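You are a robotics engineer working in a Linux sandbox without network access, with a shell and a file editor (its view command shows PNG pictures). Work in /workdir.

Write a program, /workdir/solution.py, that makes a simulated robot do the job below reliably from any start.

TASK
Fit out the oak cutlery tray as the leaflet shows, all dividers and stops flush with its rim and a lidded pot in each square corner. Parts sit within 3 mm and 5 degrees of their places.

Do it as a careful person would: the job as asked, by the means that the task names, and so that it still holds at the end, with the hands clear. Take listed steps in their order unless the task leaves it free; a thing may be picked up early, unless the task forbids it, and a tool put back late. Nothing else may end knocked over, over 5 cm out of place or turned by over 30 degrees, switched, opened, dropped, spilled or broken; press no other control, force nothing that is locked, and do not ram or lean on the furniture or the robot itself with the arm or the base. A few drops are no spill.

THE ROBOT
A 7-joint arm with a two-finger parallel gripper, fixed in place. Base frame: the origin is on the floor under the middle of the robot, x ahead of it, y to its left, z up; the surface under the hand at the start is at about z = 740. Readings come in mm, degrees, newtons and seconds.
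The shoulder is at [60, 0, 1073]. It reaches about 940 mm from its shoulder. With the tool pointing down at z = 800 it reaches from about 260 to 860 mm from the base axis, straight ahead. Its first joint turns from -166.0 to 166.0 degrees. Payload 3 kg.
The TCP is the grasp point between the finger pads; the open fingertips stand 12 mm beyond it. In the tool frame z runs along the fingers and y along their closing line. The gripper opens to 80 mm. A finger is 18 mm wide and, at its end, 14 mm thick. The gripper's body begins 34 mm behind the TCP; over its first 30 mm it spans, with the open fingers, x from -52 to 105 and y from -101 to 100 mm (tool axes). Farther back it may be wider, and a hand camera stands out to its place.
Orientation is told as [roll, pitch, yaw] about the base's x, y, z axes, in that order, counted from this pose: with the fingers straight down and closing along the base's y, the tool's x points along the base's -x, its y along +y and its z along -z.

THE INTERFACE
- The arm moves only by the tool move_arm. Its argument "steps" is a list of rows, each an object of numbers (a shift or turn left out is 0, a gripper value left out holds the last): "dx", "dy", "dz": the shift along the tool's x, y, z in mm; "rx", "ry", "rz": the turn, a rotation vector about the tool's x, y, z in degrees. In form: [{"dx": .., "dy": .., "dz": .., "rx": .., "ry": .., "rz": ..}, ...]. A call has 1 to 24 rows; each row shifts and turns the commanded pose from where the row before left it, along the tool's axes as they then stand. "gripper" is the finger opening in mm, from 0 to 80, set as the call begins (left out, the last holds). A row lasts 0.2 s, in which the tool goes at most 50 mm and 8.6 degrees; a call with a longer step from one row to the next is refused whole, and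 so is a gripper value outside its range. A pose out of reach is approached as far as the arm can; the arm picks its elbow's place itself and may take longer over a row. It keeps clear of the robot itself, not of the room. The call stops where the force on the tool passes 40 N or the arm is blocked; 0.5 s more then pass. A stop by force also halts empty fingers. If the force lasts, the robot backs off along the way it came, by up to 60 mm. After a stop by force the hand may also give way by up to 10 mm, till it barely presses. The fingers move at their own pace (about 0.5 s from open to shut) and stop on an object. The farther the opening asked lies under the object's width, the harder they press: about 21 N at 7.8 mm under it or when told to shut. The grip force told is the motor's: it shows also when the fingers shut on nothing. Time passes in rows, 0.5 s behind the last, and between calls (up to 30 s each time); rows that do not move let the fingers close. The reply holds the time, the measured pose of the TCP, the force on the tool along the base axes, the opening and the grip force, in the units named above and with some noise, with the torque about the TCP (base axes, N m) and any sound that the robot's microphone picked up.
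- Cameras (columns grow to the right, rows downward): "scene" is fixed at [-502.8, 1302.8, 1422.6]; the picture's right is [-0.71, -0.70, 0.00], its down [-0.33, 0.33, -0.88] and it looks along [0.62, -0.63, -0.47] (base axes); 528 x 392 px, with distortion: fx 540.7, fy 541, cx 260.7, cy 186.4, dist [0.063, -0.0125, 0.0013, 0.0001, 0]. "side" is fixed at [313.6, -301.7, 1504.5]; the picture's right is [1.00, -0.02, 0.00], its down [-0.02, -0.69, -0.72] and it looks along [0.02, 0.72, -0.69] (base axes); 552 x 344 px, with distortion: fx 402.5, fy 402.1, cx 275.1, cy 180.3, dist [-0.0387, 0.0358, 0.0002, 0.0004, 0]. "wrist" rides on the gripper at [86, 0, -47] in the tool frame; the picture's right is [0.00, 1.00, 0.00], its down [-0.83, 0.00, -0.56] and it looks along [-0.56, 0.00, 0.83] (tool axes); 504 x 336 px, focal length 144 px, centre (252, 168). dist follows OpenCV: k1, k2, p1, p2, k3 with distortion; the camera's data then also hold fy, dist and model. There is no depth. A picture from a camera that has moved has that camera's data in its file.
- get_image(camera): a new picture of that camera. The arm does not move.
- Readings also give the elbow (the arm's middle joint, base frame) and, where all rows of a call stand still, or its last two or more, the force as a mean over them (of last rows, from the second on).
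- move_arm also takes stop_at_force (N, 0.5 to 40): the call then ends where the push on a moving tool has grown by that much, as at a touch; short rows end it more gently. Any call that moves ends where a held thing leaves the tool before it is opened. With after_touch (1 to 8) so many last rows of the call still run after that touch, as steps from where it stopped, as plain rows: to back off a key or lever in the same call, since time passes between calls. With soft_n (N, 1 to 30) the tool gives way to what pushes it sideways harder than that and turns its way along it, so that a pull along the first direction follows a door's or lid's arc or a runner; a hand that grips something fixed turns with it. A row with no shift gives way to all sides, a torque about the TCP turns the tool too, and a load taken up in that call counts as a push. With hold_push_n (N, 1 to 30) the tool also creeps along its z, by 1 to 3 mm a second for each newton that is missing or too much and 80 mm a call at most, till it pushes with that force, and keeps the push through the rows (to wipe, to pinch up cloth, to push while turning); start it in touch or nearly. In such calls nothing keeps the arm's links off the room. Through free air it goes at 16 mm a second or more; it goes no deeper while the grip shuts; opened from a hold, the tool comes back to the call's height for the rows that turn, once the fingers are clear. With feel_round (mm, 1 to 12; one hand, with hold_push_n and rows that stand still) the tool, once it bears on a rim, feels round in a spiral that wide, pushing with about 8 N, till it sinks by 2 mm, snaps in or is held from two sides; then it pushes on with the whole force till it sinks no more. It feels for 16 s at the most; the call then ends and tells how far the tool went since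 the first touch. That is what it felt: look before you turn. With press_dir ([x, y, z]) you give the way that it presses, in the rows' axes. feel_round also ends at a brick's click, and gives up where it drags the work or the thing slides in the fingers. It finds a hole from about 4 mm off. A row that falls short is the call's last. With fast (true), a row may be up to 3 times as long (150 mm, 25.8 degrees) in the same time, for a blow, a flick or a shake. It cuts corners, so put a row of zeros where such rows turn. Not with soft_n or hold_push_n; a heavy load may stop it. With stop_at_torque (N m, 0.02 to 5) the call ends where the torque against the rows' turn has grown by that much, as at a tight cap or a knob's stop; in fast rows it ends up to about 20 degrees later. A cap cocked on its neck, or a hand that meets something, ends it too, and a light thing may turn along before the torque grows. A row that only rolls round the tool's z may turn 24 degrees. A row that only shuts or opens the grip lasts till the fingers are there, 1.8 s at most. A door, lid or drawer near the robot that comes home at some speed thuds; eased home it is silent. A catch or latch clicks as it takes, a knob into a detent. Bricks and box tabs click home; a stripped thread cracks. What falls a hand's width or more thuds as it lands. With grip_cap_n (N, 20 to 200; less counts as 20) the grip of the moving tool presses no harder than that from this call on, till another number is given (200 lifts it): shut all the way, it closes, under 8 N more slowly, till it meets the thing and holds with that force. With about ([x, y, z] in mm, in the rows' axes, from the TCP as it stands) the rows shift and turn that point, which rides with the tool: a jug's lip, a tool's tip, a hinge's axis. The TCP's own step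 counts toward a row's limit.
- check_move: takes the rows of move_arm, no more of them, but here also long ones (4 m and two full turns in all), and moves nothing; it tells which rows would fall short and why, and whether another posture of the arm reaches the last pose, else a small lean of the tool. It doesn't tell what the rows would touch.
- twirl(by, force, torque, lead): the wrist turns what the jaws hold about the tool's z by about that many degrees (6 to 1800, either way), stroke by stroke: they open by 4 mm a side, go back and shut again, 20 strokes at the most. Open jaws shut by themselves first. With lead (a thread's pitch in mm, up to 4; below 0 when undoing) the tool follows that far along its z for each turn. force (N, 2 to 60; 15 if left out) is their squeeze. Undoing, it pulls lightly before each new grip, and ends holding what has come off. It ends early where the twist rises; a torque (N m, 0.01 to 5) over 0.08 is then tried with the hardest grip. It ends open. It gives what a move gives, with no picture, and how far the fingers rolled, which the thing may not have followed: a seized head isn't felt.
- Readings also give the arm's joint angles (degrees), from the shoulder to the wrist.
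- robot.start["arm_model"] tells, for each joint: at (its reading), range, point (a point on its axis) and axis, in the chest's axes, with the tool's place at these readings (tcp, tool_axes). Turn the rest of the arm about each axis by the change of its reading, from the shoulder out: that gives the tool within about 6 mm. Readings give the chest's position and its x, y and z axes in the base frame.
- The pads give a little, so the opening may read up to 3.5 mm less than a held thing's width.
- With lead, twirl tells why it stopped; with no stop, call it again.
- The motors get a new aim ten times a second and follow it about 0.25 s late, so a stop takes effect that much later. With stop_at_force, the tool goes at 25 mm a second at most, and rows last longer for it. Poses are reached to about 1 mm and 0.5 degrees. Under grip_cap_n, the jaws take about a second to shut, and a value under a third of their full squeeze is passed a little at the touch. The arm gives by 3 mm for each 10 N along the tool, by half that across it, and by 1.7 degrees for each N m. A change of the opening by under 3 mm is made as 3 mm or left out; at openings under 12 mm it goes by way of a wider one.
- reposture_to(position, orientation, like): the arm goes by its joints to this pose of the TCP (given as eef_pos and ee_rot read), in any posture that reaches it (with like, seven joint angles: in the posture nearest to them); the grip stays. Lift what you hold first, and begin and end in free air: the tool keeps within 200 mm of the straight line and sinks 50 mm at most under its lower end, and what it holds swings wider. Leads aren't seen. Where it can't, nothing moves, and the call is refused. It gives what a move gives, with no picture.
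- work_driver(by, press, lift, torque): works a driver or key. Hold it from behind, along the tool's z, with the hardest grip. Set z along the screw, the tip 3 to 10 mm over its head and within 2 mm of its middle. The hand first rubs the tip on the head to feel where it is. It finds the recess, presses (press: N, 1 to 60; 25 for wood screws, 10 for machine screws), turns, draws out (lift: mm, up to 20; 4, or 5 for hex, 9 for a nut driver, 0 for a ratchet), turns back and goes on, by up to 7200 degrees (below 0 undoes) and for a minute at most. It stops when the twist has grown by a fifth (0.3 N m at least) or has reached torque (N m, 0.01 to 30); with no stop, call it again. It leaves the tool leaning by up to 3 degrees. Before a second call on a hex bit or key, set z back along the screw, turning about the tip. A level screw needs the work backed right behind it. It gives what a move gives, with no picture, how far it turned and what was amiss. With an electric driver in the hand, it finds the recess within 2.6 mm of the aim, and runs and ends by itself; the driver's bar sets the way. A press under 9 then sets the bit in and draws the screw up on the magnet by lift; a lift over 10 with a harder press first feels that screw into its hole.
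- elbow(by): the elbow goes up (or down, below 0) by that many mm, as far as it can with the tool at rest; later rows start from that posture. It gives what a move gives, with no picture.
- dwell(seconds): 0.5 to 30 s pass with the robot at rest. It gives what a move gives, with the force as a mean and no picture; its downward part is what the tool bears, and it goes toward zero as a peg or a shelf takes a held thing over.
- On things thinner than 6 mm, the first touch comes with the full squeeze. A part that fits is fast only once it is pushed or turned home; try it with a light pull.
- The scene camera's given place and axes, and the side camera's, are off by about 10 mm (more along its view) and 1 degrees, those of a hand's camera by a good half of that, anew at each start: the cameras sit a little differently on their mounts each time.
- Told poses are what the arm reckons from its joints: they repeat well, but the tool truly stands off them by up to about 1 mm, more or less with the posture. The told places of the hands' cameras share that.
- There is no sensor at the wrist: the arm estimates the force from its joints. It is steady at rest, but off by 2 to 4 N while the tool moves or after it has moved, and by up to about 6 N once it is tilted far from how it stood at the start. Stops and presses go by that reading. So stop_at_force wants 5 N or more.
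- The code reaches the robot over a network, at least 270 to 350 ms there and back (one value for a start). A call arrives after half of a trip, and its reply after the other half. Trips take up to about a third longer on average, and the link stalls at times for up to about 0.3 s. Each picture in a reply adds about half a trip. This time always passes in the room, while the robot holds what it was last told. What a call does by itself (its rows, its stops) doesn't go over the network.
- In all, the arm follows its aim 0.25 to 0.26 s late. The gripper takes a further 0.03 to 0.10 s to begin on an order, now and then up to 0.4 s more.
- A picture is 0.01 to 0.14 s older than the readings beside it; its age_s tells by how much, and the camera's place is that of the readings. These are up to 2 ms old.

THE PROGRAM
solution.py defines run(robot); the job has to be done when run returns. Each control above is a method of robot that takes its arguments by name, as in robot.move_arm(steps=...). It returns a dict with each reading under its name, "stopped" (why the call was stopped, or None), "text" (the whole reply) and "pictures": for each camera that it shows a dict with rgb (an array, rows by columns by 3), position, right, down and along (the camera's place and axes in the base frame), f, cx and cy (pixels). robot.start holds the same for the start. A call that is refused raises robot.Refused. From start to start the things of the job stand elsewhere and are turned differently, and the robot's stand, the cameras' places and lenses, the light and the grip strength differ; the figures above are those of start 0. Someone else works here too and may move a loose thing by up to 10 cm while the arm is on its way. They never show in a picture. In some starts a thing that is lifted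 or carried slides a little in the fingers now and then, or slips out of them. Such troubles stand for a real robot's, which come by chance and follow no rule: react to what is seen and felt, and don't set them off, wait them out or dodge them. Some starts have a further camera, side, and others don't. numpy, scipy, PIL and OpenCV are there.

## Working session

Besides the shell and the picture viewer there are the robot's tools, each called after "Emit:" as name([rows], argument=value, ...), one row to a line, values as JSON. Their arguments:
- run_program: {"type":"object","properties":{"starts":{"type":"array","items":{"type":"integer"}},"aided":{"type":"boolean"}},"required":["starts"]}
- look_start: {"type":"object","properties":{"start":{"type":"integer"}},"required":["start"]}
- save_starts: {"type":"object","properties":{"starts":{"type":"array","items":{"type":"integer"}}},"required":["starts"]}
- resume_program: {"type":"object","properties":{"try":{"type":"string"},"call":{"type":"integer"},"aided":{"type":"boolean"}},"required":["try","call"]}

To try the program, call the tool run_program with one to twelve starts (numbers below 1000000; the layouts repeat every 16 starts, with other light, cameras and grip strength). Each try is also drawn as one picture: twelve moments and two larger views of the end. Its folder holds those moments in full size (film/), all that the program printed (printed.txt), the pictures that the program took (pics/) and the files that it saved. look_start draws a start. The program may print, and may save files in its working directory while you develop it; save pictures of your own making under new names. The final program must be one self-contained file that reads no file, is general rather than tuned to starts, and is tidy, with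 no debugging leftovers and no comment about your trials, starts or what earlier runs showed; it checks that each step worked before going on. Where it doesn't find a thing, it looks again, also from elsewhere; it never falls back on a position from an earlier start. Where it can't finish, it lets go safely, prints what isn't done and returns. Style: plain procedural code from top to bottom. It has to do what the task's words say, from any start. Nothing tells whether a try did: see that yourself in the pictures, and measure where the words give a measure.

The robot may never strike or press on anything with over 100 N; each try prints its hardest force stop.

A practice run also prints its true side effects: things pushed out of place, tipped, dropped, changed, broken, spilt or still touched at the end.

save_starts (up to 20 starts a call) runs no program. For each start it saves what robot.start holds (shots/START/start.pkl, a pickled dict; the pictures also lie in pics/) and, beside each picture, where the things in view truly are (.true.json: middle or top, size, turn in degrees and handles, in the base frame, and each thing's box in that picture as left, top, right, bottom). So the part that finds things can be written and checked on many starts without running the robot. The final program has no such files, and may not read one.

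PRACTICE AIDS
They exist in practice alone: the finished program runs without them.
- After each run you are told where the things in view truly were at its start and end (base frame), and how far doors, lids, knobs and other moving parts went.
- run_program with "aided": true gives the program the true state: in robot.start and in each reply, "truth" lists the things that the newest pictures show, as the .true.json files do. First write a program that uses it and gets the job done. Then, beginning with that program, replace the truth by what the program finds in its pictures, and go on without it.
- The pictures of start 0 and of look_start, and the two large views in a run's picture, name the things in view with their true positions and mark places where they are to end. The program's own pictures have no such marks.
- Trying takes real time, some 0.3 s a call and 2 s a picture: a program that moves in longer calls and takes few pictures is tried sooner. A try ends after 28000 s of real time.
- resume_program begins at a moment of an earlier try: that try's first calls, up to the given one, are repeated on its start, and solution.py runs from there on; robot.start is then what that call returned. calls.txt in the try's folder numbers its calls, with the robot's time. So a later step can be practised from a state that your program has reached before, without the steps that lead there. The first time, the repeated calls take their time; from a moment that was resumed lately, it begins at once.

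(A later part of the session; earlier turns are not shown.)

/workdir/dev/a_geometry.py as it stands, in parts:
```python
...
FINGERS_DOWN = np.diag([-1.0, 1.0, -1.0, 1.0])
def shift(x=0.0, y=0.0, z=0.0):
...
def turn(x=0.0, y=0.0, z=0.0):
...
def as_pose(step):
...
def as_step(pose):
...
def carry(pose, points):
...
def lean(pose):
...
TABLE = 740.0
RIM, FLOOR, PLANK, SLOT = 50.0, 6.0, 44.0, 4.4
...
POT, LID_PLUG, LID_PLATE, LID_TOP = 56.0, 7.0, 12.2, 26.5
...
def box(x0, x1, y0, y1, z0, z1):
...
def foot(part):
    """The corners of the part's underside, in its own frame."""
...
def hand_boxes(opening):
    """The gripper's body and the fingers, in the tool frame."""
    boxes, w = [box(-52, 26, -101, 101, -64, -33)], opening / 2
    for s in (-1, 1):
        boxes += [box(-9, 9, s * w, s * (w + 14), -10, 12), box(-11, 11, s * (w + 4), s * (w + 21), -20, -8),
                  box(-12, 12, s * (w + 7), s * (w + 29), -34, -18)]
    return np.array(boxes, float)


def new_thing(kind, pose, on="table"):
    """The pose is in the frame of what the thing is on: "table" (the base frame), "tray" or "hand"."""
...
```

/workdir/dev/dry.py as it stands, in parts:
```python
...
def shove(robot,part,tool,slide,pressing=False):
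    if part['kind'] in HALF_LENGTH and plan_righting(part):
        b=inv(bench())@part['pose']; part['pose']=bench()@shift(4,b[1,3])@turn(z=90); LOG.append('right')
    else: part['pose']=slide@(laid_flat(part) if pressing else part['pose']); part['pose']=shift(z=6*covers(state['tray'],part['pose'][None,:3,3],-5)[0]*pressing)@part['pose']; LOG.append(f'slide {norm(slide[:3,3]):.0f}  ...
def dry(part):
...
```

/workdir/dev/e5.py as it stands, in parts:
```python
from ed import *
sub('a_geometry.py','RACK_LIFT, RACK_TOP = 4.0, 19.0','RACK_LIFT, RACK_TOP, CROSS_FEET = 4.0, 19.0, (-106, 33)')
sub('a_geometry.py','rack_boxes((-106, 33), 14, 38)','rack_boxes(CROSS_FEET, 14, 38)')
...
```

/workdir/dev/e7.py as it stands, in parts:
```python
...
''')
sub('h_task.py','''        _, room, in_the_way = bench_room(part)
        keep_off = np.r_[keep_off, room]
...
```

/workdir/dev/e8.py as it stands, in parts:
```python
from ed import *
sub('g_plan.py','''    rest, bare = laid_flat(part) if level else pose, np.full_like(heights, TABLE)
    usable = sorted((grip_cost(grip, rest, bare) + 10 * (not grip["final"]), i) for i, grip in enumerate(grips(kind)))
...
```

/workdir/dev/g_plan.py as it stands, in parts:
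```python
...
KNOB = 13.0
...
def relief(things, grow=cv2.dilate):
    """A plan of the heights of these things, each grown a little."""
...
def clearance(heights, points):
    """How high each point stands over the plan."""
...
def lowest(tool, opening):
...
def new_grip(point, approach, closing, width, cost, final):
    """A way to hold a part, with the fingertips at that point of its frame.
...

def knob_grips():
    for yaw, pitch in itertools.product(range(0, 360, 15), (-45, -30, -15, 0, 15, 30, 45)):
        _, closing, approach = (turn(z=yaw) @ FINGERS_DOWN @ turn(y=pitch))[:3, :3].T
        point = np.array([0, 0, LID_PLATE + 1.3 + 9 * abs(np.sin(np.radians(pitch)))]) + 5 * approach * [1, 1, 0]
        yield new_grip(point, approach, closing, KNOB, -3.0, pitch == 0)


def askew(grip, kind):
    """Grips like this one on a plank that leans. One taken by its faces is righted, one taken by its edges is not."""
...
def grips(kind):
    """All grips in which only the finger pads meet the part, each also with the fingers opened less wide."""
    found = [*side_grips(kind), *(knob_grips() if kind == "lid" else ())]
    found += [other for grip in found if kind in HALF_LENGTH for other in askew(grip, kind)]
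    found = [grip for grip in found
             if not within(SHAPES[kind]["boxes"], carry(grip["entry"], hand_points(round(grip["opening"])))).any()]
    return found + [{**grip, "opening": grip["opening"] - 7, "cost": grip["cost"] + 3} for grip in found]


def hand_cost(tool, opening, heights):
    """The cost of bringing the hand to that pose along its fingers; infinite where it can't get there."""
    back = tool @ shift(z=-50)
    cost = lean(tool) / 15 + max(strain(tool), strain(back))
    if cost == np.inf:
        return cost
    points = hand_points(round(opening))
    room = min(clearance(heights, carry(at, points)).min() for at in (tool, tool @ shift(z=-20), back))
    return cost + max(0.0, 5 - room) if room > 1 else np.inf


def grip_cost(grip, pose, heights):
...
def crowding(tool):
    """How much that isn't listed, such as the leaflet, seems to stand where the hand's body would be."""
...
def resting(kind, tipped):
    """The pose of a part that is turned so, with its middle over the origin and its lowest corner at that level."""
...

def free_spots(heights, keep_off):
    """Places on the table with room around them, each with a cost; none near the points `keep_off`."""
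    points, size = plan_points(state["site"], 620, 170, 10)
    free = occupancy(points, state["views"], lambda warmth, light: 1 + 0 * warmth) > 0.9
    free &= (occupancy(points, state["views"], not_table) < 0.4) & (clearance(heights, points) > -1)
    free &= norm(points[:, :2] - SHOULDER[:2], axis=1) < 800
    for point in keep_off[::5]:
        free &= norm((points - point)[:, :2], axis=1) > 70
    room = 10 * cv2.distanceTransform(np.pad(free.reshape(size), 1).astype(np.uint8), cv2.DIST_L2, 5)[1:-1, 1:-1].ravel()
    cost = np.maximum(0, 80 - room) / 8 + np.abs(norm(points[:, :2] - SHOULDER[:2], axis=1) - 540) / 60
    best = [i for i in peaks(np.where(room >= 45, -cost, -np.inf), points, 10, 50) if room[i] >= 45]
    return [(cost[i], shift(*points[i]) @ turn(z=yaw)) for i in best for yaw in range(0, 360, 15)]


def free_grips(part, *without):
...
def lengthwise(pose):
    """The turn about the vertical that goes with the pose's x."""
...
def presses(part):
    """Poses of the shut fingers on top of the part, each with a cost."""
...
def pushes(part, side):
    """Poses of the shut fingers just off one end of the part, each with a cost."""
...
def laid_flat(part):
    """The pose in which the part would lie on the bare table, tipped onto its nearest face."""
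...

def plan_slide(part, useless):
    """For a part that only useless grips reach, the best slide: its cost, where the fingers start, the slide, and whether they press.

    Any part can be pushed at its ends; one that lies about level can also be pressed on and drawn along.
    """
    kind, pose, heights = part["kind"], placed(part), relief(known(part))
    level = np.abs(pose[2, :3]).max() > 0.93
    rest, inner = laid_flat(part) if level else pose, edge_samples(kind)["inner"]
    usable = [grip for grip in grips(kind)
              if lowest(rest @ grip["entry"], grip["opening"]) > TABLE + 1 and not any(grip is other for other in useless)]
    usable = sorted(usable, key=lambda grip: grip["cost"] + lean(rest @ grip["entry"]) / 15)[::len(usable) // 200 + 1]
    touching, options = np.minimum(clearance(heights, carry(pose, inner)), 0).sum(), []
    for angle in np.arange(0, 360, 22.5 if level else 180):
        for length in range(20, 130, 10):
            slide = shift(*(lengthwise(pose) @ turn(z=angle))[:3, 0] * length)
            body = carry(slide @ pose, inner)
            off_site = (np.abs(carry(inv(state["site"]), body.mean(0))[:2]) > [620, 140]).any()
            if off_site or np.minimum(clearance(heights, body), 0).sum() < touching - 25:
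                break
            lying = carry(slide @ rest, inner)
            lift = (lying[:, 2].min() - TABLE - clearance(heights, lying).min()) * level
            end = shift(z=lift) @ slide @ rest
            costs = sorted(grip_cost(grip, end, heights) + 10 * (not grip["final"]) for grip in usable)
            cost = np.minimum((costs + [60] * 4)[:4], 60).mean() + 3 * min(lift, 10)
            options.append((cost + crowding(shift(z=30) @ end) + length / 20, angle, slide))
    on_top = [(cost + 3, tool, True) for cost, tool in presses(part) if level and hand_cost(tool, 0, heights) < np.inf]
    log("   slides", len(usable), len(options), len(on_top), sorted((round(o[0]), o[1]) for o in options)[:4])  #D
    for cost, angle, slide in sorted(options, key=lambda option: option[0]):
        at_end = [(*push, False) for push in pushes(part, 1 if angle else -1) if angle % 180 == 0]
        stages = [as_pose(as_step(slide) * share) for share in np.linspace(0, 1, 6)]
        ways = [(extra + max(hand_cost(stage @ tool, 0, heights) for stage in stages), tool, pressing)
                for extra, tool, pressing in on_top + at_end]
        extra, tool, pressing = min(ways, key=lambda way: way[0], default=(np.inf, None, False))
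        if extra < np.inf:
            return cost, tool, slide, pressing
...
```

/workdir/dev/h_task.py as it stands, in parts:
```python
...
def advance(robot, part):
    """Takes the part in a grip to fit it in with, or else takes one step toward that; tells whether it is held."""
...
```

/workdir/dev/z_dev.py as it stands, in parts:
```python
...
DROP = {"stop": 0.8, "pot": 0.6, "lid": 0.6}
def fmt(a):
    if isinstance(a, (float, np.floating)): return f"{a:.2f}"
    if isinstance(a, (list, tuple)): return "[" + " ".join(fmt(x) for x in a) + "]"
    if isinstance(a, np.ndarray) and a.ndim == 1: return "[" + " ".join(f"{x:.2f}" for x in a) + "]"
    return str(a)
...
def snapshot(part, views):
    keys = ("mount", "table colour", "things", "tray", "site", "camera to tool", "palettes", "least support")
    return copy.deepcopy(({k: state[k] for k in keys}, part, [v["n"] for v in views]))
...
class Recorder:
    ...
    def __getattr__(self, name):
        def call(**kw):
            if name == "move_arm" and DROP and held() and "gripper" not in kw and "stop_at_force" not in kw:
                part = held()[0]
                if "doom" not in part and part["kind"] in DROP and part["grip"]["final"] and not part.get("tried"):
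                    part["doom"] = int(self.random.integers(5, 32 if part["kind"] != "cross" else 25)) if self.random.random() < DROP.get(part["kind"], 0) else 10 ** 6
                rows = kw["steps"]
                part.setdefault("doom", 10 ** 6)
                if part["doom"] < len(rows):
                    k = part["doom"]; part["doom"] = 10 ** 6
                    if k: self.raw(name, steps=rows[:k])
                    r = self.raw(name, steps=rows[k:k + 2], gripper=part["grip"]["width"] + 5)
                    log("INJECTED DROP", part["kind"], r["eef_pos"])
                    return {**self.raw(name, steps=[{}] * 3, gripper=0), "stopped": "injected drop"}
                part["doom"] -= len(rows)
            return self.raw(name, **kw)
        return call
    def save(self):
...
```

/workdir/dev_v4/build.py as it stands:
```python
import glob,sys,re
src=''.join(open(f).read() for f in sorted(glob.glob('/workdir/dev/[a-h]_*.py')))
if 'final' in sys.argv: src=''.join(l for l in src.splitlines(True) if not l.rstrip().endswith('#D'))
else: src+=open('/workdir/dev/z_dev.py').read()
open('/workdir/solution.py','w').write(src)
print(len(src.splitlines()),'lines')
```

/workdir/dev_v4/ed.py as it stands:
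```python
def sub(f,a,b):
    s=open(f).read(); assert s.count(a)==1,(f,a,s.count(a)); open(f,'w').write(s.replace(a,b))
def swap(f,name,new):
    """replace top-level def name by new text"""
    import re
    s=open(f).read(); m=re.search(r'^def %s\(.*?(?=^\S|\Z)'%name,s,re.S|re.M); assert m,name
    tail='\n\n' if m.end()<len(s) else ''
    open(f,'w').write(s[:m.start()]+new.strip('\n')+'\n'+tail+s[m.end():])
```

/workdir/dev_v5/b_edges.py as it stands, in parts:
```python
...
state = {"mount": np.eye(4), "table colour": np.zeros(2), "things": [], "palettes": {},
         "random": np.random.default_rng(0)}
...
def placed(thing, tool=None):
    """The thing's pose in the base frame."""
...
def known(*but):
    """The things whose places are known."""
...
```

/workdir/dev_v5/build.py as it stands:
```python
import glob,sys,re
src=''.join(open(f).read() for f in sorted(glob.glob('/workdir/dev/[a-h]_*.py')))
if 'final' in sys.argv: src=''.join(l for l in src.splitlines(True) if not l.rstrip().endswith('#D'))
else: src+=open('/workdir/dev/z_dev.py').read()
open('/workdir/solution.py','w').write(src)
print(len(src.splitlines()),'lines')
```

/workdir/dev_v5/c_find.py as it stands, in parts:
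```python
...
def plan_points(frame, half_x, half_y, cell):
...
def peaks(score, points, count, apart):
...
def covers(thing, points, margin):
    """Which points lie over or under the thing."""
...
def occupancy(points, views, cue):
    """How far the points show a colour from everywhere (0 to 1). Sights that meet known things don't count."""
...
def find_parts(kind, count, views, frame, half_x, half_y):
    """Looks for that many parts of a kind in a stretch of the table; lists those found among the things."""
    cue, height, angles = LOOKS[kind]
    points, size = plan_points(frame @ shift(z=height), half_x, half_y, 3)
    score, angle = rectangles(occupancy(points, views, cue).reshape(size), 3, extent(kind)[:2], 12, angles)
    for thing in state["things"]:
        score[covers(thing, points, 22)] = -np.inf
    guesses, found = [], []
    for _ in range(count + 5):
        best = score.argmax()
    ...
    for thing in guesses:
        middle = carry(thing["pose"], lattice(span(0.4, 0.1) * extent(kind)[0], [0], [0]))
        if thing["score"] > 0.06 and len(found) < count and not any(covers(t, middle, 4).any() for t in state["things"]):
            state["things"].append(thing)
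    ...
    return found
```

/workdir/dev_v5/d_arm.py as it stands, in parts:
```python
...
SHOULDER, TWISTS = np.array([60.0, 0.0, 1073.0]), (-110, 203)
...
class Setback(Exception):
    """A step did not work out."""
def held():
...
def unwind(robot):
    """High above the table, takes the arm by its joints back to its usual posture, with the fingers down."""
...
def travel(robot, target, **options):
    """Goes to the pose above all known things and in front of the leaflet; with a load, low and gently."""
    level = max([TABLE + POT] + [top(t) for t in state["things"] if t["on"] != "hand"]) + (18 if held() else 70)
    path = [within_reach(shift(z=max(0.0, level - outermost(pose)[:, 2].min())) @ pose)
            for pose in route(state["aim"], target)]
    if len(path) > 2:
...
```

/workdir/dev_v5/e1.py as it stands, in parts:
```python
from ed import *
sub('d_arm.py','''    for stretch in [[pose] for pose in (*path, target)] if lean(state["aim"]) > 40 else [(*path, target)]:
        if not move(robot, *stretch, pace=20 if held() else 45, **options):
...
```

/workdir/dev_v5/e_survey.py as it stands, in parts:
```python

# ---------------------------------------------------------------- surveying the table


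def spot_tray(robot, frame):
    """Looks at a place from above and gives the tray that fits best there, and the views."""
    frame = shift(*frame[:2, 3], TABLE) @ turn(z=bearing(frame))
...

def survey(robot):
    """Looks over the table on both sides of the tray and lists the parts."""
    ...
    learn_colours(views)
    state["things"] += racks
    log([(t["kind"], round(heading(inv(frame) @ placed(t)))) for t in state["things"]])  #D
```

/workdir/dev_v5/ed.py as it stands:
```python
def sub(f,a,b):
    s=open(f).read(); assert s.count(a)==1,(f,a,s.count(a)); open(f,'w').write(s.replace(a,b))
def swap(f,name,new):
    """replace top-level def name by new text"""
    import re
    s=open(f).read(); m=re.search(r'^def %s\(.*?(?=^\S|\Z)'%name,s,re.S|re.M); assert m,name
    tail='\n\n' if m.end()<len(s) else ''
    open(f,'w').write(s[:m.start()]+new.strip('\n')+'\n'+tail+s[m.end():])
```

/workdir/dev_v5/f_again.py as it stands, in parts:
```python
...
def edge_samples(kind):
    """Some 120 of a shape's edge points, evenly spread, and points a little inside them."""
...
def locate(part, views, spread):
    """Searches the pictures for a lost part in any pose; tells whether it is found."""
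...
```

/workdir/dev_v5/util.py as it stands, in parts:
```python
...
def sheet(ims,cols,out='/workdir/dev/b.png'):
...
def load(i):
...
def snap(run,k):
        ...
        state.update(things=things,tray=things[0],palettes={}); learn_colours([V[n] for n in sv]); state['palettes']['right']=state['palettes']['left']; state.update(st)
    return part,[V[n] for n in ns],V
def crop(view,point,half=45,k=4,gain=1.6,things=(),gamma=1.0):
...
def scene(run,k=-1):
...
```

```bash
cd /workdir/dev; cat > e9.py <<'EOF'
from ed import *
sub('c_find.py','thing["score"] > 0.06','thing["score"] > 0.02')
sub('d_arm.py','''    """Goes to the pose above all known things and in front of the leaflet; with a load, low and gently."""
''','''    """Goes to the pose above all known things and in front of the leaflet; with a load, low and gently."""
    if abs(state["joints"][2]) > 75 and not held():
        unwind(robot)
''')
EOF
python3 e9.py; for d in ../runs/02[0-2]_*; do python3 -c "
import pickle,sys
s,c=pickle.load(open('$d/calls.pkl','rb')); print('$d'[-7:],list(s['pictures']),end='; ')"; done; sed -i 's/^DROP = .*/DROP = {"left": 0.8, "right": 0.8, "plain": 0.3, "lid": 0.8}/' z_dev.py; python3 build.py
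```

```text
start20 ['scene', 'wrist', 'side']; start34 ['scene', 'wrist', 'side']; start36 ['scene', 'wrist', 'side']; start37 ['scene', 'wrist', 'side']; start40 ['scene', 'wrist', 'side']; start41 ['scene', 'wrist', 'side']; start42 ['scene', 'wrist', 'side']; start43 ['scene', 'wrist', 'side']; start44 ['scene', 'wrist', 'side']; start45 ['scene', 'wrist', 'side']; start46 ['scene', 'wrist', 'side']; start47 ['scene', 'wrist', 'side']; start45 ['scene', 'wrist', 'side']; start48 ['scene', 'wrist', 'side']; start49 ['scene', 'wrist', 'side']; start50 ['scene', 'wrist', 'side']; 1884 lines
```

Emit:
run_program(starts=[51,52,53,54], aided=true)

```text
start 51: the program ran to its end; ended at 1180 s after 625 calls; force stops 0; side effects: none; picture: runs/023_start51/film.png
truly, at the start (base frame, mm): cross divider middle [528.0, 421.0, 766.0], turned 45.0 degrees; housed divider middle [123.0, 785.0, 766.0], turned -45.0 degrees; plain divider middle [189.0, 719.0, 766.0], turned -45.0 degrees; plain divider middle [90.0, 818.0, 766.0], turned -45.0 degrees; housed divider middle [156.0, 752.0, 766.0], turned -45.0 degrees; lane stop middle [474.0, 262.0, 766.0], turned -45.0 degrees; walnut pot middle [647.0, 297.0, 768.0], turned -78.0 degrees; pot lid middle [578.0, 369.0, 753.0], turned -23.0 degrees; lane stop middle [541.0, 194.0, 766.0], turned -45.0 degrees; walnut pot middle [719.0, 367.0, 768.0], turned -116.0 degrees; pot lid middle [689.0, 172.0, 753.0], turned -23.0 degrees; oak cutlery tray middle [357.0, 569.0, 765.0], turned -45.0 degrees
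truly, at the end (base frame, mm): cross divider middle [406.0, 618.0, 768.0], turned 135.0 degrees; housed divider middle [287.0, 638.0, 768.0], turned -45.0 degrees; plain divider middle [334.0, 592.0, 768.0], turned -45.0 degrees; plain divider middle [381.0, 546.0, 768.0], turned -45.0 degrees; housed divider middle [427.0, 500.0, 768.0], turned -45.0 degrees; lane stop middle [239.0, 638.0, 768.0], turned -45.0 degrees; walnut pot middle [336.0, 733.0, 774.0], turned 45.0 degrees; pot lid middle [337.0, 733.0, 808.0], turned 45.0 degrees; lane stop middle [426.0, 451.0, 768.0], turned -45.0 degrees; walnut pot middle [522.0, 548.0, 774.0], turned -135.0 degrees; pot lid middle [523.0, 548.0, 808.0], turned 45.0 degrees; oak cutlery tray middle [357.0, 569.0, 765.0], turned -45.0 degrees; leaflet middle [606.0, 769.0, 873.0], turned -39.0 degrees
cross divider: it slipped out of the fingers
plain divider: it slipped out of the fingers
left housed divider: it slipped out of the fingers
right housed divider: it slipped out of the fingers
lane stop: it slipped out of the fingers
lid: it slipped out of the fingers
The tray is fitted out.

start 52: the program ran to its end; ended at 1259 s after 679 calls; force stops 0; side effects: none; picture: runs/023_start52/film.png
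truly, at the start (base frame, mm): cross divider middle [421.0, -598.0, 766.0], turned -45.0 degrees; housed divider middle [785.0, -194.0, 766.0], turned -135.0 degrees; plain divider middle [719.0, -260.0, 766.0], turned -135.0 degrees; plain divider middle [818.0, -161.0, 766.0], turned -135.0 degrees; housed divider middle [752.0, -227.0, 766.0], turned -135.0 degrees; lane stop middle [262.0, -545.0, 766.0], turned -135.0 degrees; walnut pot middle [468.0, -758.0, 768.0], turned 45.0 degrees; pot lid middle [258.0, -773.0, 753.0], turned -134.0 degrees; lane stop middle [194.0, -612.0, 766.0], turned -135.0 degrees; walnut pot middle [379.0, -703.0, 768.0], turned 158.0 degrees; pot lid middle [231.0, -661.0, 753.0], turned -121.0 degrees; oak cutlery tray middle [569.0, -428.0, 765.0], turned -135.0 degrees
truly, at the end (base frame, mm): cross divider middle [618.0, -476.0, 768.0], turned 45.0 degrees; housed divider middle [638.0, -358.0, 768.0], turned -135.0 degrees; plain divider middle [592.0, -405.0, 768.0], turned -135.0 degrees; plain divider middle [546.0, -451.0, 768.0], turned -135.0 degrees; housed divider middle [500.0, -497.0, 768.0], turned -135.0 degrees; lane stop middle [638.0, -310.0, 768.0], turned -135.0 degrees; walnut pot middle [734.0, -406.0, 774.0], turned 135.0 degrees; pot lid middle [548.0, -592.0, 808.0], turned -45.0 degrees; lane stop middle [451.0, -496.0, 768.0], turned 45.0 degrees; walnut pot middle [548.0, -593.0, 774.0], turned 135.0 degrees; pot lid middle [734.0, -406.0, 808.0], turned -45.0 degrees; oak cutlery tray middle [569.0, -428.0, 765.0], turned -135.0 degrees; leaflet middle [770.0, -694.0, 873.0], turned -132.0 degrees
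plain divider: it slipped out of the fingers
right housed divider: it slipped out of the fingers
lid: it slipped out of the fingers
The tray is fitted out.

start 53: the program ran to its end; ended at 1041 s after 570 calls; force stops 0; side effects: none; picture: runs/023_start53/film.png
truly, at the start (base frame, mm): cross divider middle [457.0, 421.0, 766.0], turned 45.0 degrees; housed divider middle [52.0, 785.0, 766.0], turned -45.0 degrees; plain divider middle [118.0, 719.0, 766.0], turned -45.0 degrees; plain divider middle [19.0, 818.0, 766.0], turned -45.0 degrees; housed divider middle [85.0, 752.0, 766.0], turned -45.0 degrees; lane stop middle [403.0, 262.0, 766.0], turned -45.0 degrees; walnut pot middle [552.0, 351.0, 768.0], turned 88.0 degrees; pot lid middle [508.0, 242.0, 753.0], turned -69.0 degrees; lane stop middle [470.0, 194.0, 766.0], turned -45.0 degrees; walnut pot middle [670.0, 383.0, 768.0], turned 175.0 degrees; pot lid middle [635.0, 191.0, 753.0], turned -34.0 degrees; oak cutlery tray middle [286.0, 569.0, 765.0], turned -45.0 degrees
truly, at the end (base frame, mm): cross divider middle [334.0, 617.0, 768.0], turned 135.0 degrees; housed divider middle [217.0, 638.0, 768.0], turned -45.0 degrees; plain divider middle [263.0, 592.0, 768.0], turned -45.0 degrees; plain divider middle [309.0, 545.0, 768.0], turned -45.0 degrees; housed divider middle [356.0, 499.0, 768.0], turned -45.0 degrees; lane stop middle [168.0, 637.0, 768.0], turned -45.0 degrees; walnut pot middle [264.0, 733.0, 774.0], turned 135.0 degrees; pot lid middle [361.0, 541.0, 760.0], turned 135.0 degrees; lane stop middle [355.0, 450.0, 768.0], turned -45.0 degrees; walnut pot middle [450.0, 547.0, 774.0], turned 135.0 degrees; pot lid middle [635.0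, 191.0, 753.0], turned -34.0 degrees; oak cutlery tray middle [286.0, 569.0, 765.0], turned -45.0 degrees; leaflet middle [519.0, 830.0, 873.0], turned -46.0 degrees
left housed divider: it slipped out of the fingers
right housed divider: it slipped out of the fingers
pot: it is no longer where it was
lid: it slipped out of the fingers
lid: the hand can't get at it
lid: the hand can't get at it
lid: the hand can't get at it
lid: the hand can't get at it
lid: the hand can't get at it
lid: the hand can't get at it
lid: the hand can't get at it
lid: the hand can't get at it
lid: the hand can't get at it
lid: the hand can't get at it
lid: the hand can't get at it
lid: the hand can't get at it
lid: the hand can't get at it
lid: the hand can't get at it
lid: the hand can't get at it
lid: the hand can't get at it
lid: the hand can't get at it
lid: the hand can't get at it
lid: the hand can't get at it
lid: the hand can't get at it
lid: the hand can't get at it
lid: the hand can't get at it
lid: the hand can't get at it
Not fitted: lid, lid

start 54: the program ran to its end; ended at 1129 s after 638 calls; force stops 0; side effects: none; picture: runs/023_start54/film.png
truly, at the start (base frame, mm): cross divider middle [671.0, -75.0, 766.0], turned 0.0 degrees; housed divider middle [642.0, 468.0, 766.0], turned -90.0 degrees; plain divider middle [642.0, 375.0, 766.0], turned -90.0 degrees; plain divider middle [642.0, 515.0, 766.0], turned -90.0 degrees; housed divider middle [642.0, 422.0, 766.0], turned -90.0 degrees; lane stop middle [520.0, -150.0, 766.0], turned -90.0 degrees; walnut pot middle [706.0, -153.0, 768.0], turned 173.0 degrees; pot lid middle [608.0, -174.0, 753.0], turned -124.0 degrees; lane stop middle [520.0, -245.0, 766.0], turned -90.0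 degrees; walnut pot middle [813.0, -260.0, 768.0], turned 52.0 degrees; pot lid middle [556.0, -372.0, 753.0], turned 27.0 degrees; oak cutlery tray middle [655.0, 150.0, 765.0], turned -90.0 degrees
truly, at the end (base frame, mm): cross divider middle [724.0, 151.0, 768.0], turned 90.0 degrees; housed divider middle [656.0, 249.0, 768.0], turned -90.0 degrees; plain divider middle [656.0, 183.0, 768.0], turned -90.0 degrees; plain divider middle [656.0, 118.0, 768.0], turned -90.0 degrees; housed divider middle [656.0, 53.0, 768.0], turned -90.0 degrees; lane stop middle [621.0, 283.0, 768.0], turned -90.0 degrees; walnut pot middle [758.0, 282.0, 774.0], turned -90.0 degrees; pot lid middle [757.0, 282.0, 808.0], turned -90.0 degrees; lane stop middle [620.0, 19.0, 768.0], turned -90.0 degrees; walnut pot middle [756.0, 19.0, 774.0], turned 90.0 degrees; pot lid middle [756.0, 18.0, 808.0], turned 90.0 degrees; oak cutlery tray middle [656.0, 151.0, 765.0], turned -90.0 degrees; leaflet middle [996.0, 173.0, 873.0], turned -91.0 degrees
left housed divider: it slipped out of the fingers
lid: it slipped out of the fingers
lid: it slipped out of the fingers
The tray is fitted out.
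```

```bash
cd /workdir/dev; grep -A12 'INJECTED DROP lid' ../runs/023_start53/dev.txt | cut -c1-200; python3 - <<'EOF'
exec(open('util.py').read())
state['palettes']={}
part,views,V=snap('023_start53',-1)
locate(part,views,50)
print(as_step(inv(state['tray']['pose'])@part['pose']))
c=carry(part['pose'],[0,0,12])
sheet([crop(v,c,half=50,k=4,things=[part]) for v in views],4)
EOF
```

```text
986s c555 INJECTED DROP lid [332.70 565.90 844.50]
994s c556 stopped: injected drop [-1.20 1.50 -0.30] [332.70 565.90 844.60]
994s c556 SETBACK lid it slipped out of the fingers
1019s c569 again lid 118 [332.61 565.76 819.74 0.07 0.07 41.00]
1019s c569    variants [[0.50 -0.84] [0.32 0.84]]
1019s c569    locate [0.07 0.06 0.06 -0.00] 0.65
1019s c569 found True [355.81 543.69 771.59 136.54 57.73 15.78] up -0.84 [pot lid [0.17 2.54 -0.49] 135.00 145]
1019s c569 plan lid 0 []
1019s c569    detour 0 24 inf
1019s c569    slides 72 3 0 [[15 180] [61 180] [62 180]]
1019s c569 SETBACK lid the hand can't get at it
1019s c569 plan lid 0 []
1019s c569    detour 0 24 inf
   variants [[0.50 -0.83] [0.32 0.83]]
   locate [0.07 0.07 0.07 0.01] 0.65
[ 66.8   32.31  31.82 107.67 108.99  31.73]
```

View /workdir/dev/b.png

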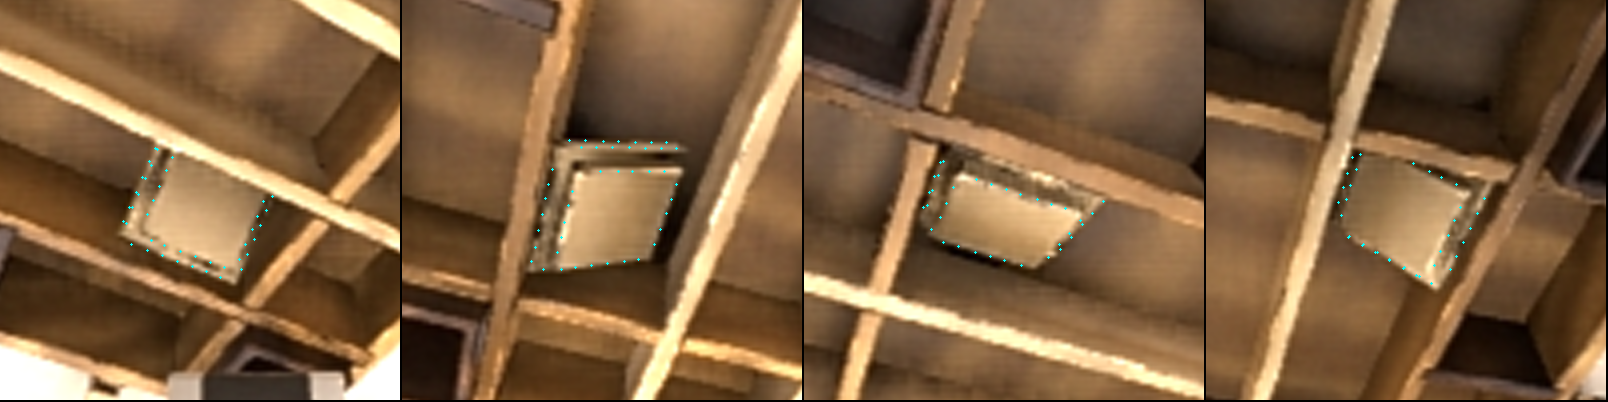

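```bash
cd /workdir/dev; cat > e10.py <<'EOF'
from ed import *
sub('a_geometry.py','''        boxes += [box(-9, 9, s * w, s * (w + 14), -10, 12), box(-11, 11, s * (w + 4), s * (w + 21), -20, -8),
                  box(-12, 12, s * (w + 7), s * (w + 29), -34, -18)]
''','''        boxes += [box(-9, 9, s * w, s * (w + 14), -10, 12), box(-9, 9, s * (w + 4), s * (w + 18), -15, -8),
                  box(-11, 11, s * (w + 4), s * (w + 21), -20, -14), box(-12, 12, s * (w + 7), s * (w + 29), -34, -18)]
''')
swap('g_plan.py','knob_grips','''
def knob_grips():
    slants = [(pitch, 1.3 + 9 * abs(np.sin(np.radians(pitch)))) for pitch in range(-45, 46, 15)] + [(0, 7.0)]
    for yaw, (pitch, height) in itertools.product(range(0, 360, 15), slants):
        _, closing, approach = (turn(z=yaw) @ FINGERS_DOWN @ turn(y=pitch))[:3, :3].T
        point = np.array([0, 0, LID_PLATE + height]) + 5 * approach * [1, 1, 0]
        yield new_grip(point, approach, closing, KNOB, height - 4, pitch == 0)
''')
sub('g_plan.py','''    return found + [{**grip, "opening": grip["opening"] - 7, "cost": grip["cost"] + 3} for grip in found]
''','''    return [{**grip, "opening": grip["opening"] - less, "cost": grip["cost"] + cost}
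            for less, cost in ((0, 0), (7, 3), (10, 12)) for grip in found]
''')
sub('g_plan.py','''    Any part can be pushed at its ends; one that lies about level can also be pressed on and drawn along.
''','''    A part can be pushed at its ends, or pressed on and drawn along, which works best where it lies about level.
''')
sub('g_plan.py','for angle in np.arange(0, 360, 22.5 if level else 180):','for angle in np.arange(0, 360, 22.5 if level else 90):')
sub('g_plan.py','''    on_top = [(cost + 3, tool, True) for cost, tool in presses(part) if level and hand_cost(tool, 0, heights) < np.inf]
''','''    on_top = [(cost + (3 if level else 15), tool, True) for cost, tool in presses(part) if hand_cost(tool, 0, heights) < np.inf]
''')
sub('h_task.py','''        if cost == np.inf:
            raise Setback("the hand can't get at it")
''','''        if cost == np.inf:
            part["lost"] = True
            raise Setback("the hand can't get at it")
''')
EOF
python3 e10.py; cat > t11.py <<'EOF'
exec(open('dry.py').read().split("if __name__")[0])
state['palettes']={}
part,views=scene('023_start53',-1)
T=state['tray']['pose']; P0=part['pose']; base=state['things']
def case(name,kind,pose,drop=()):
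    state['things']=copy.deepcopy([t for t in base if t is not part and not (t['kind'] in drop and t['on']=='tray')]); state['tray']=state['things'][0]
    p=new_thing(kind,pose); state['things'].append(p); print(name,as_step(inv(T)@pose).round(),end=' '); dry(p)
case('real','lid',P0)
for x,y in ((65.6,35),(0,-100),(0,101.2),(-65.6,0),(131.2,0),(131.2,-90)):
    case('lid up','lid',T@shift(x,y,6))
    case('lid over','lid',T@shift(x,y,6)@resting('lid',turn(y=146)))
    case('lid over2','lid',T@shift(x,y,6)@resting('lid',turn(x=146)))
    case('lid edge','lid',T@shift(x,y,6)@resting('lid',turn(y=100)))
EOF
OMP_NUM_THREADS=1 timeout 550 python3 t11.py | cut -c1-260
```

```text
real [  67.   32.   32. -109.  108.  -33.] OK  18s slide 40 True; pick lid w56 lean0 skew0; set z-0.82 lean35; slide 50 False; slide 70 True; pick lid w56 lean15 skew0; set z-0.82 lean20; slide 20 False; slide 60 False; pick lid w56 lean40 skew0; set tilt80 le
lid up [66. 35.  6. -0. -0.  0.] OK  5s slide 20 True; slide 20 True; slide 20 True; pick lid w13 lean0 skew0 FINAL
lid over [ 58.  35.  32.   0. 146.  -0.] BAD 30s slide 40 True; pick lid w56 lean0 skew0; set z-0.82 lean35; slide 40 True; slide 20 True; pick lid w56 lean15 skew0; set z-0.82 lean20; slide 40 True; slide 20 True; slide 70 True; pick lid w56 lean30 skew0; set
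lid over2 [ 66.  42.  32. 146.   0.   0.] BAD 22s slide 20 True; slide 20 True; slide 20 True; slide 20 True; slide 20 True; slide 20 True; slide 20 True; slide 20 True; slide 20 True; slide 20 True
lid edge [ 53.  35.  36.  -0. 100.  -0.] OK  2s pick lid w56 lean10 skew0; set tilt40 lean50; pick lid w13 lean0 skew0 FINAL
lid up [  -0. -100.    6.   -0.   -0.    0.] BAD 4s slide 20 True; slide 20 True; the hand can't get at it
lid over [  -7. -100.   32.    0.  146.   -0.] BAD 30s slide 40 True; pick lid w56 lean0 skew0; set z-0.82 lean35; slide 40 True; slide 20 True; pick lid w56 lean15 skew0; set z-0.82 lean20; slide 40 True; slide 20 True; slide 70 True; pick lid w56 lean30 skew
lid over2 [ -0. -93.  32. 146.   0.   0.] BAD 4s slide 20 True; slide 20 True; the hand can't get at it
lid edge [ -13. -100.   36.   -0.  100.   -0.] OK  2s pick lid w56 lean10 skew0; set tilt40 lean50; pick lid w13 lean0 skew0 FINAL
lid up [ -0. 101.   6.  -0.  -0.   0.] BAD 3s slide 20 True; the hand can't get at it
lid over [ -7. 101.  32.   0. 146.  -0.] BAD 1s the hand can't get at it
lid over2 [ -0. 109.  32. 146.   0.   0.] BAD 2s slide 20 True; the hand can't get at it
lid edge [-13. 101.  36.  -0. 100.  -0.] OK  2s pick lid w56 lean10 skew0; set tilt40 lean50; pick lid w13 lean0 skew0 FINAL
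lid up [-66.  -0.   6.  -0.  -0.   0.] OK  0s pick lid w13 lean1 skew0 FINAL
lid over [-73.  -0.  32.   0. 146.  -0.] BAD 30s slide 40 True; pick lid w56 lean0 skew0; set z-0.82 lean35; slide 40 True; slide 20 True; pick lid w56 lean15 skew0; set z-0.82 lean20; slide 40 True; slide 20 True; slide 70 True; pick lid w56 lean30 skew0; set
lid over2 [-66.   7.  32. 146.   0.   0.] BAD 18s slide 20 True; slide 20 True; slide 20 True; slide 20 True; slide 20 True; slide 20 True; slide 20 True; slide 20 True; slide 20 True; slide 20 True
lid edge [-79.  -0.  36.  -0. 100.  -0.] OK  2s pick lid w56 lean10 skew0; set tilt40 lean50; pick lid w13 lean0 skew0 FINAL
lid up [131.  -0.   6.  -0.  -0.   0.] BAD 15s slide 20 True; slide 20 True; slide 20 True; slide 20 True; slide 20 True; slide 20 True; slide 20 True; slide 20 True; slide 20 True; slide 20 True
lid over [124.  -0.  32.   0. 146.  -0.] BAD 10s slide 20 True; slide 20 True; slide 20 True; slide 20 True; the hand can't get at it
lid over2 [131.   7.  32. 146.   0.   0.] BAD 16s slide 20 True; slide 20 True; slide 20 True; slide 20 True; slide 20 True; slide 20 True; slide 20 True; slide 20 True; slide 20 True; slide 20 True
lid edge [118.   0.  36.  -0. 100.  -0.] OK  2s pick lid w56 lean10 skew0; set tilt40 lean50; pick lid w13 lean0 skew0 FINAL
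lid up [131. -90.   6.  -0.  -0.   0.] OK  0s pick lid w13 lean1 skew0 FINAL
lid over [124. -90.  32.   0. 146.  -0.] BAD 6s slide 20 True; slide 20 True; slide 20 True; the hand can't get at it
lid over2 [131. -83.  32. 146.   0.   0.] BAD 8s slide 20 True; slide 20 True; slide 20 True; slide 20 True; the hand can't get at it
lid edge [118. -90.  36.  -0. 100.  -0.] OK  2s pick lid w56 lean10 skew0; set tilt40 lean50; pick lid w13 lean0 skew0 FINAL
```

```bash
cd /workdir/dev; cat > t12.py <<'EOF'
exec(open('t11.py').read().split("case('real'")[0])
def log(*a): print(*[fmt(x) for x in a])
def dry(part):
    print()
    for it in range(int(sys.argv[2])):
        LOG.clear()
        try: r=advance(None,part)
        except Setback as e: print(e); break
        print('  =>',LOG,as_step(inv(T)@part['pose']).round())
        if r: break
exec(sys.argv[1])
EOF
OMP_NUM_THREADS=1 timeout 550 python3 t12.py "case('up','lid',T@shift(131.2,0,6)); case('over','lid',T@shift(-65.6,0,6)@resting('lid',turn(y=146)))" 4 | cut -c1-200
```

```text
up [131.  -0.   6.  -0.  -0.   0.] 
plan lid 0 []
   detour 0 24 inf
   slides 150 11 84 [[29 0.00] [29 0.00] [29 157.50] [29 157.50]]
  => ['slide 20 True'] [151.   0.   6.   0.   0.  -0.]
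plan lid 0 []
   detour 0 24 inf
   slides 150 10 2 [[29 0.00] [29 22.50] [29 45.00] [29 45.00]]
  => ['slide 20 True'] [151.  20.   6.   0.   0.  -0.]
plan lid 0 []
   detour 0 24 inf
   slides 150 10 2 [[29 0.00] [29 22.50] [29 45.00] [29 157.50]]
  => ['slide 20 True'] [151.   0.   6.   0.   0.  -0.]
plan lid 0 []
   detour 0 24 inf
   slides 150 10 2 [[29 0.00] [29 22.50] [29 45.00] [29 45.00]]
  => ['slide 20 True'] [151.  20.   6.   0.   0.  -0.]
over [-73.  -0.  32.   0. 146.  -0.] 
plan lid 0 []
   detour 0 24 inf
   slides 108 10 96 [[15 90] [16 90] [16 90] [61 90]]
  => ['slide 40 True'] [ -65.  -40.   33.    0. -180.   -1.]
plan lid 9 []
   detour 9 24 71.48 [-0.00 0.00 7.20 0.00 0.00 180.00] 56.00 [297.34 111.98 26.05 166.03 22.00 -52.35] 0.00 59.54 35.00 -70.53
  => ['pick lid w56 lean0 skew0', 'set z-0.82 lean35'] [298. 111.  26. 166.  22. -53.]
plan lid 78 []
   detour 108 0 inf
   slides 30 31 97 [[17 270] [17 270] [18 270] [18 270]]
  => ['slide 40 True'] [ 302.   71.   26. -178.  -24.    0.]
plan lid 129 []
   detour 156 0 inf
   slides 51 136 102 [[17 270.00] [17 270.00] [17 292.50] [17 292.50]]
  => ['slide 20 True'] [ 314.   55.   26. -178.  -24.    0.]
```

```bash
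cd /workdir/dev; cat > e11.py <<'EOF'
from ed import *
swap('g_plan.py','free_spots','''
def free_spots(heights, keep_off):
    """Places on the table with room around them, each with a cost; none near the points `keep_off`."""
    points, size = plan_points(state["site"], *TABLE_PLAN)
    reach = norm(points[:, :2] - SHOULDER[:2], axis=1)
    free = state["bare table"] & (clearance(heights, points) > -1) & (reach < 800)
    for point in keep_off[::5]:
        free &= norm((points - point)[:, :2], axis=1) > 70
    free = np.pad(free.reshape(size), 1).astype(np.uint8)
    room = TABLE_PLAN[2] * cv2.distanceTransform(free, cv2.DIST_L2, 5)[1:-1, 1:-1].ravel()
    cost = np.where(room >= 45, np.maximum(0, 80 - room) / 8 + np.abs(reach - 540) / 60, np.inf)
    best = [i for i in set(peaks(-cost, points, 10, 50)) if cost[i] < np.inf]
    return [(cost[i], shift(*points[i]) @ turn(z=yaw)) for i in best for yaw in range(0, 360, 15)]
''')
sub('e_survey.py','''def survey(robot):''','''def map_table(views):
    """Notes where the table bears nothing but the listed parts."""
    points = plan_points(state["site"], *TABLE_PLAN)[0]
    in_sight = occupancy(points, views, lambda warmth, light: np.ones_like(warmth)) > 0.9
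    under_parts = np.any([covers(thing, points, 25) for thing in known()], 0)
    state["bare table"] = under_parts | (in_sight & (occupancy(points, views, not_table) < 0.4))


def survey(robot):''')
sub('e_survey.py','''    state["things"] += racks
''','''    state["things"] += racks
    map_table(views)
''')
sub('e_survey.py','''surveying the table

''','''surveying the table

TABLE_PLAN = (620, 170, 10)

''')
swap('g_plan.py','plan_slide','''
def slides(part, angles, solid):
    """The slides that the part has room for, each with its angle to the part's length."""
    pose, inner = placed(part), edge_samples(part["kind"])["inner"]
    touching = np.minimum(clearance(solid, carry(pose, inner)), 0).sum()
    for angle in angles:
        for length in range(2, 130, 3):
            slide = shift(*(lengthwise(pose) @ turn(z=angle))[:3, 0] * length)
            body = carry(slide @ pose, inner)
            off_site = (np.abs(carry(inv(state["site"]), body.mean(0))[:2]) > [620, 140]).any()
            if off_site or np.minimum(clearance(solid, body), 0).sum() < touching - 25:
                break
            if length % 12 == 8 and length > 8:
                yield angle, slide


def plan_slide(part, useless):
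    """For a part that only useless grips reach, the best slide: its cost, where the fingers start, the slide, and whether they press.

    A part can be pushed at its ends, or pressed on and drawn along, which works best where it lies about level.
    """
    kind, pose, heights, solid = part["kind"], placed(part), relief(known(part)), relief(known(part), cv2.erode)
    level = np.abs(pose[2, :3]).max() > 0.93
    rest, options = laid_flat(part) if level else pose, []
    usable = [grip for grip in grips(kind)
              if lowest(rest @ grip["entry"], grip["opening"]) > TABLE + 1 and not any(grip is other for other in useless)]
    usable = sorted(usable, key=lambda grip: grip["cost"] + lean(rest @ grip["entry"]) / 15)[::len(usable) // 200 + 1]
    for angle, slide in slides(part, np.arange(0, 360, 22.5 if level else 90), solid):
        lying = carry(slide @ rest, edge_samples(kind)["inner"])
        lift = (lying[:, 2].min() - TABLE - clearance(solid, lying).min()) * level
        end = shift(z=lift) @ slide @ rest
        costs = sorted(grip_cost(grip, end, heights) + 10 * (not grip["final"]) for grip in usable)
        cost = np.minimum((costs + [60] * 4)[:4], 60).mean() + 3 * np.clip(lift - FLOOR, 0, 10)
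        options.append((cost + crowding(shift(z=30) @ end) + norm(slide[:3, 3]) / 20, angle, slide))
    on_top = [(cost + (3 if level else 15), tool, True) for cost, tool in presses(part) if hand_cost(tool, 0, heights) < np.inf]
    log("   slides", len(usable), len(options), len(on_top), sorted((round(o[0]), o[1]) for o in options)[:4])  #D
    for cost, angle, slide in sorted(options, key=lambda option: option[0]):
        at_end = [(*push, False) for push in pushes(part, 1 if angle else -1) if angle % 180 == 0]
        stages = [as_pose(as_step(slide) * share) for share in np.linspace(0, 1, 6)]
        ways = [(extra + max(hand_cost(stage @ tool, 0, heights) for stage in stages), tool, pressing)
                for extra, tool, pressing in on_top + at_end]
        extra, tool, pressing = min(ways, key=lambda way: way[0], default=(np.inf, None, False))
        if extra < np.inf:
            return cost, tool, slide, pressing
    return np.inf, None, None, False
''')
sub('z_dev.py','"least support")','"least support", "bare table")')
sub('util.py',"    return part,[V[n] for n in ns],V","    if 'bare table' not in st:\n        P=plan_points(state['site'],*TABLE_PLAN)[0]; state['bare table']=np.abs(carry(inv(state['site']),P)[:,0])<580\n    return part,[V[n] for n in ns],V")
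sub('dry.py',"part['pose']=slide@(laid_flat(part) if pressing else part['pose']); part['pose']=shift(z=6*covers(state['tray'],part['pose'][None,:3,3],-5)[0]*pressing)@part['pose'];","pressing=pressing and np.abs(part['pose'][2,:3]).max()>0.93; part['pose']=slide@(laid_flat(part) if pressing else part['pose']); part['pose']=shift(z=6*covers(state['tray'],part['pose'][None,:3,3],-5)[0]*pressing)@part['pose'];")
EOF
python3 e11.py; sed -i 's/^for x,y in .*/for x,y in eval(sys.argv[1]):/' t11.py; export OMP_NUM_THREADS=1; (timeout 500 python3 t11.py "(65.6,35),(0,-100),(0,101.2)" > o1.txt 2>&1 &); timeout 500 python3 t11.py "(-65.6,0),(131.2,0),(131.2,-90)" > o2.txt 2>&1; sleep 15; cat o1.txt o2.txt | sed 's/ skew0//g' | cut -c1-260
```

```text
real [  67.   32.   32. -109.  108.  -33.] OK  3s slide 44 False; pick lid w56 lean4; set z-0.82 lean5; pick lid w56 lean10; set tilt80 lean55; pick lid w13 lean0 FINAL
lid up [66. 35.  6. -0. -0.  0.] OK  2s slide 20 True; pick lid w13 lean0 FINAL
lid over [ 58.  35.  32.   0. 146.  -0.] OK  3s slide 44 False; pick lid w56 lean4; set z-0.82 lean5; pick lid w56 lean10; set tilt80 lean55; pick lid w13 lean0 FINAL
lid over2 [ 66.  42.  32. 146.   0.   0.] BAD 9s slide 20 False; slide 20 False; slide 20 False; slide 20 False; slide 20 False; slide 20 False; slide 20 False; slide 20 False; slide 20 False; slide 20 False
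lid edge [ 53.  35.  36.  -0. 100.  -0.] OK  1s pick lid w56 lean10; set tilt40 lean50; pick lid w13 lean0 FINAL
lid up [  -0. -100.    6.   -0.   -0.    0.] OK  2s slide 20 True; pick lid w13 lean0 FINAL
lid over [  -7. -100.   32.    0.  146.   -0.] OK  2s slide 44 False; pick lid w56 lean4; set z-0.82 lean5; pick lid w56 lean10; set tilt80 lean55; pick lid w13 lean0 FINAL
lid over2 [ -0. -93.  32. 146.   0.   0.] BAD 9s slide 20 False; slide 20 False; slide 20 False; slide 20 False; slide 20 False; slide 20 False; slide 20 False; slide 20 False; slide 20 False; slide 20 False
lid edge [ -13. -100.   36.   -0.  100.   -0.] OK  1s pick lid w56 lean10; set tilt40 lean50; pick lid w13 lean0 FINAL
lid up [ -0. 101.   6.  -0.  -0.   0.] BAD 0s the hand can't get at it
lid over [ -7. 101.  32.   0. 146.  -0.] BAD 0s the hand can't get at it
lid over2 [ -0. 109.  32. 146.   0.   0.] BAD 0s the hand can't get at it
lid edge [-13. 101.  36.  -0. 100.  -0.] OK  1s pick lid w56 lean10; set tilt40 lean50; pick lid w13 lean0 FINAL
real [  67.   32.   32. -109.  108.  -33.] OK  3s slide 44 False; pick lid w56 lean4; set z-0.82 lean5; pick lid w56 lean10; set tilt80 lean55; pick lid w13 lean0 FINAL
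lid up [-66.  -0.   6.  -0.  -0.   0.] OK  0s pick lid w13 lean1 FINAL
lid over [-73.  -0.  32.   0. 146.  -0.] OK  2s slide 44 False; pick lid w56 lean4; set z-0.82 lean5; pick lid w56 lean10; set tilt80 lean55; pick lid w13 lean0 FINAL
lid over2 [-66.   7.  32. 146.   0.   0.] BAD 9s slide 20 False; slide 20 False; slide 20 False; slide 20 False; slide 20 False; slide 20 False; slide 20 False; slide 20 False; slide 20 False; slide 20 False
lid edge [-79.  -0.  36.  -0. 100.  -0.] OK  1s pick lid w56 lean10; set tilt40 lean50; pick lid w13 lean0 FINAL
lid up [131.  -0.   6.  -0.  -0.   0.] OK  1s slide 20 True; pick lid w13 lean0 FINAL
lid over [124.  -0.  32.   0. 146.  -0.] BAD 6s slide 20 False; slide 20 False; slide 20 False; slide 20 False; slide 20 False; slide 20 False; slide 20 False; slide 20 False; slide 20 False; slide 20 False
lid over2 [131.   7.  32. 146.   0.   0.] BAD 7s slide 20 False; slide 20 False; slide 20 False; slide 20 False; slide 20 False; slide 20 False; slide 20 False; slide 20 False; slide 20 False; slide 20 False
lid edge [118.   0.  36.  -0. 100.  -0.] OK  1s pick lid w56 lean10; set tilt40 lean50; pick lid w13 lean0 FINAL
lid up [131. -90.   6.  -0.  -0.   0.] OK  0s pick lid w13 lean1 FINAL
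lid over [124. -90.  32.   0. 146.  -0.] BAD 6s slide 20 False; slide 20 False; slide 20 False; slide 20 False; slide 20 False; slide 20 False; slide 20 False; slide 20 False; slide 20 False; slide 20 False
lid over2 [131. -83.  32. 146.   0.   0.] BAD 6s slide 20 False; slide 20 False; slide 20 False; slide 20 False; slide 20 False; slide 20 False; slide 20 False; slide 20 False; slide 20 False; slide 20 False
lid edge [118. -90.  36.  -0. 100.  -0.] OK  1s pick lid w56 lean10; set tilt40 lean50; pick lid w13 lean0 FINAL
```

```bash
cd /workdir/dev; cat > e12.py <<'EOF'
from ed import *
sub('z_dev.py','''                rows = kw["steps"]
''','''                rows = kw["steps"]
                if OVER_TRAY:
                    part["doom"], pose = 10 ** 6, state["tool"]
                    for k, row in enumerate(rows):
                        pose = pose @ as_pose([row.get(key, 0) for key in ("dx", "dy", "dz", "rx", "ry", "rz")])
                        here = carry(inv(state["site"]) @ pose @ part["pose"], foot(part))
                        if (len(rows) > 5 and part.get("drops", 0) < OVER_TRAY and (np.abs(here.mean(0)[:2]) < [165, 135]).all()
                                and here[:, 2].min() > 66 and self.random.random() < DROP.get(part["kind"], 0) and part["grip"]["final"]):
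                            part["doom"], part["drops"] = k, part.get("drops", 0) + 1
                            break
''')
sub('z_dev.py','def fmt(a):','OVER_TRAY = 2\ndef fmt(a):')
EOF
python3 e12.py; sed -i 's/^DROP = .*/DROP = {"stop": 0.15, "pot": 0.1, "lid": 0.15}/' z_dev.py; python3 build.py
```

```text
1916 lines
```

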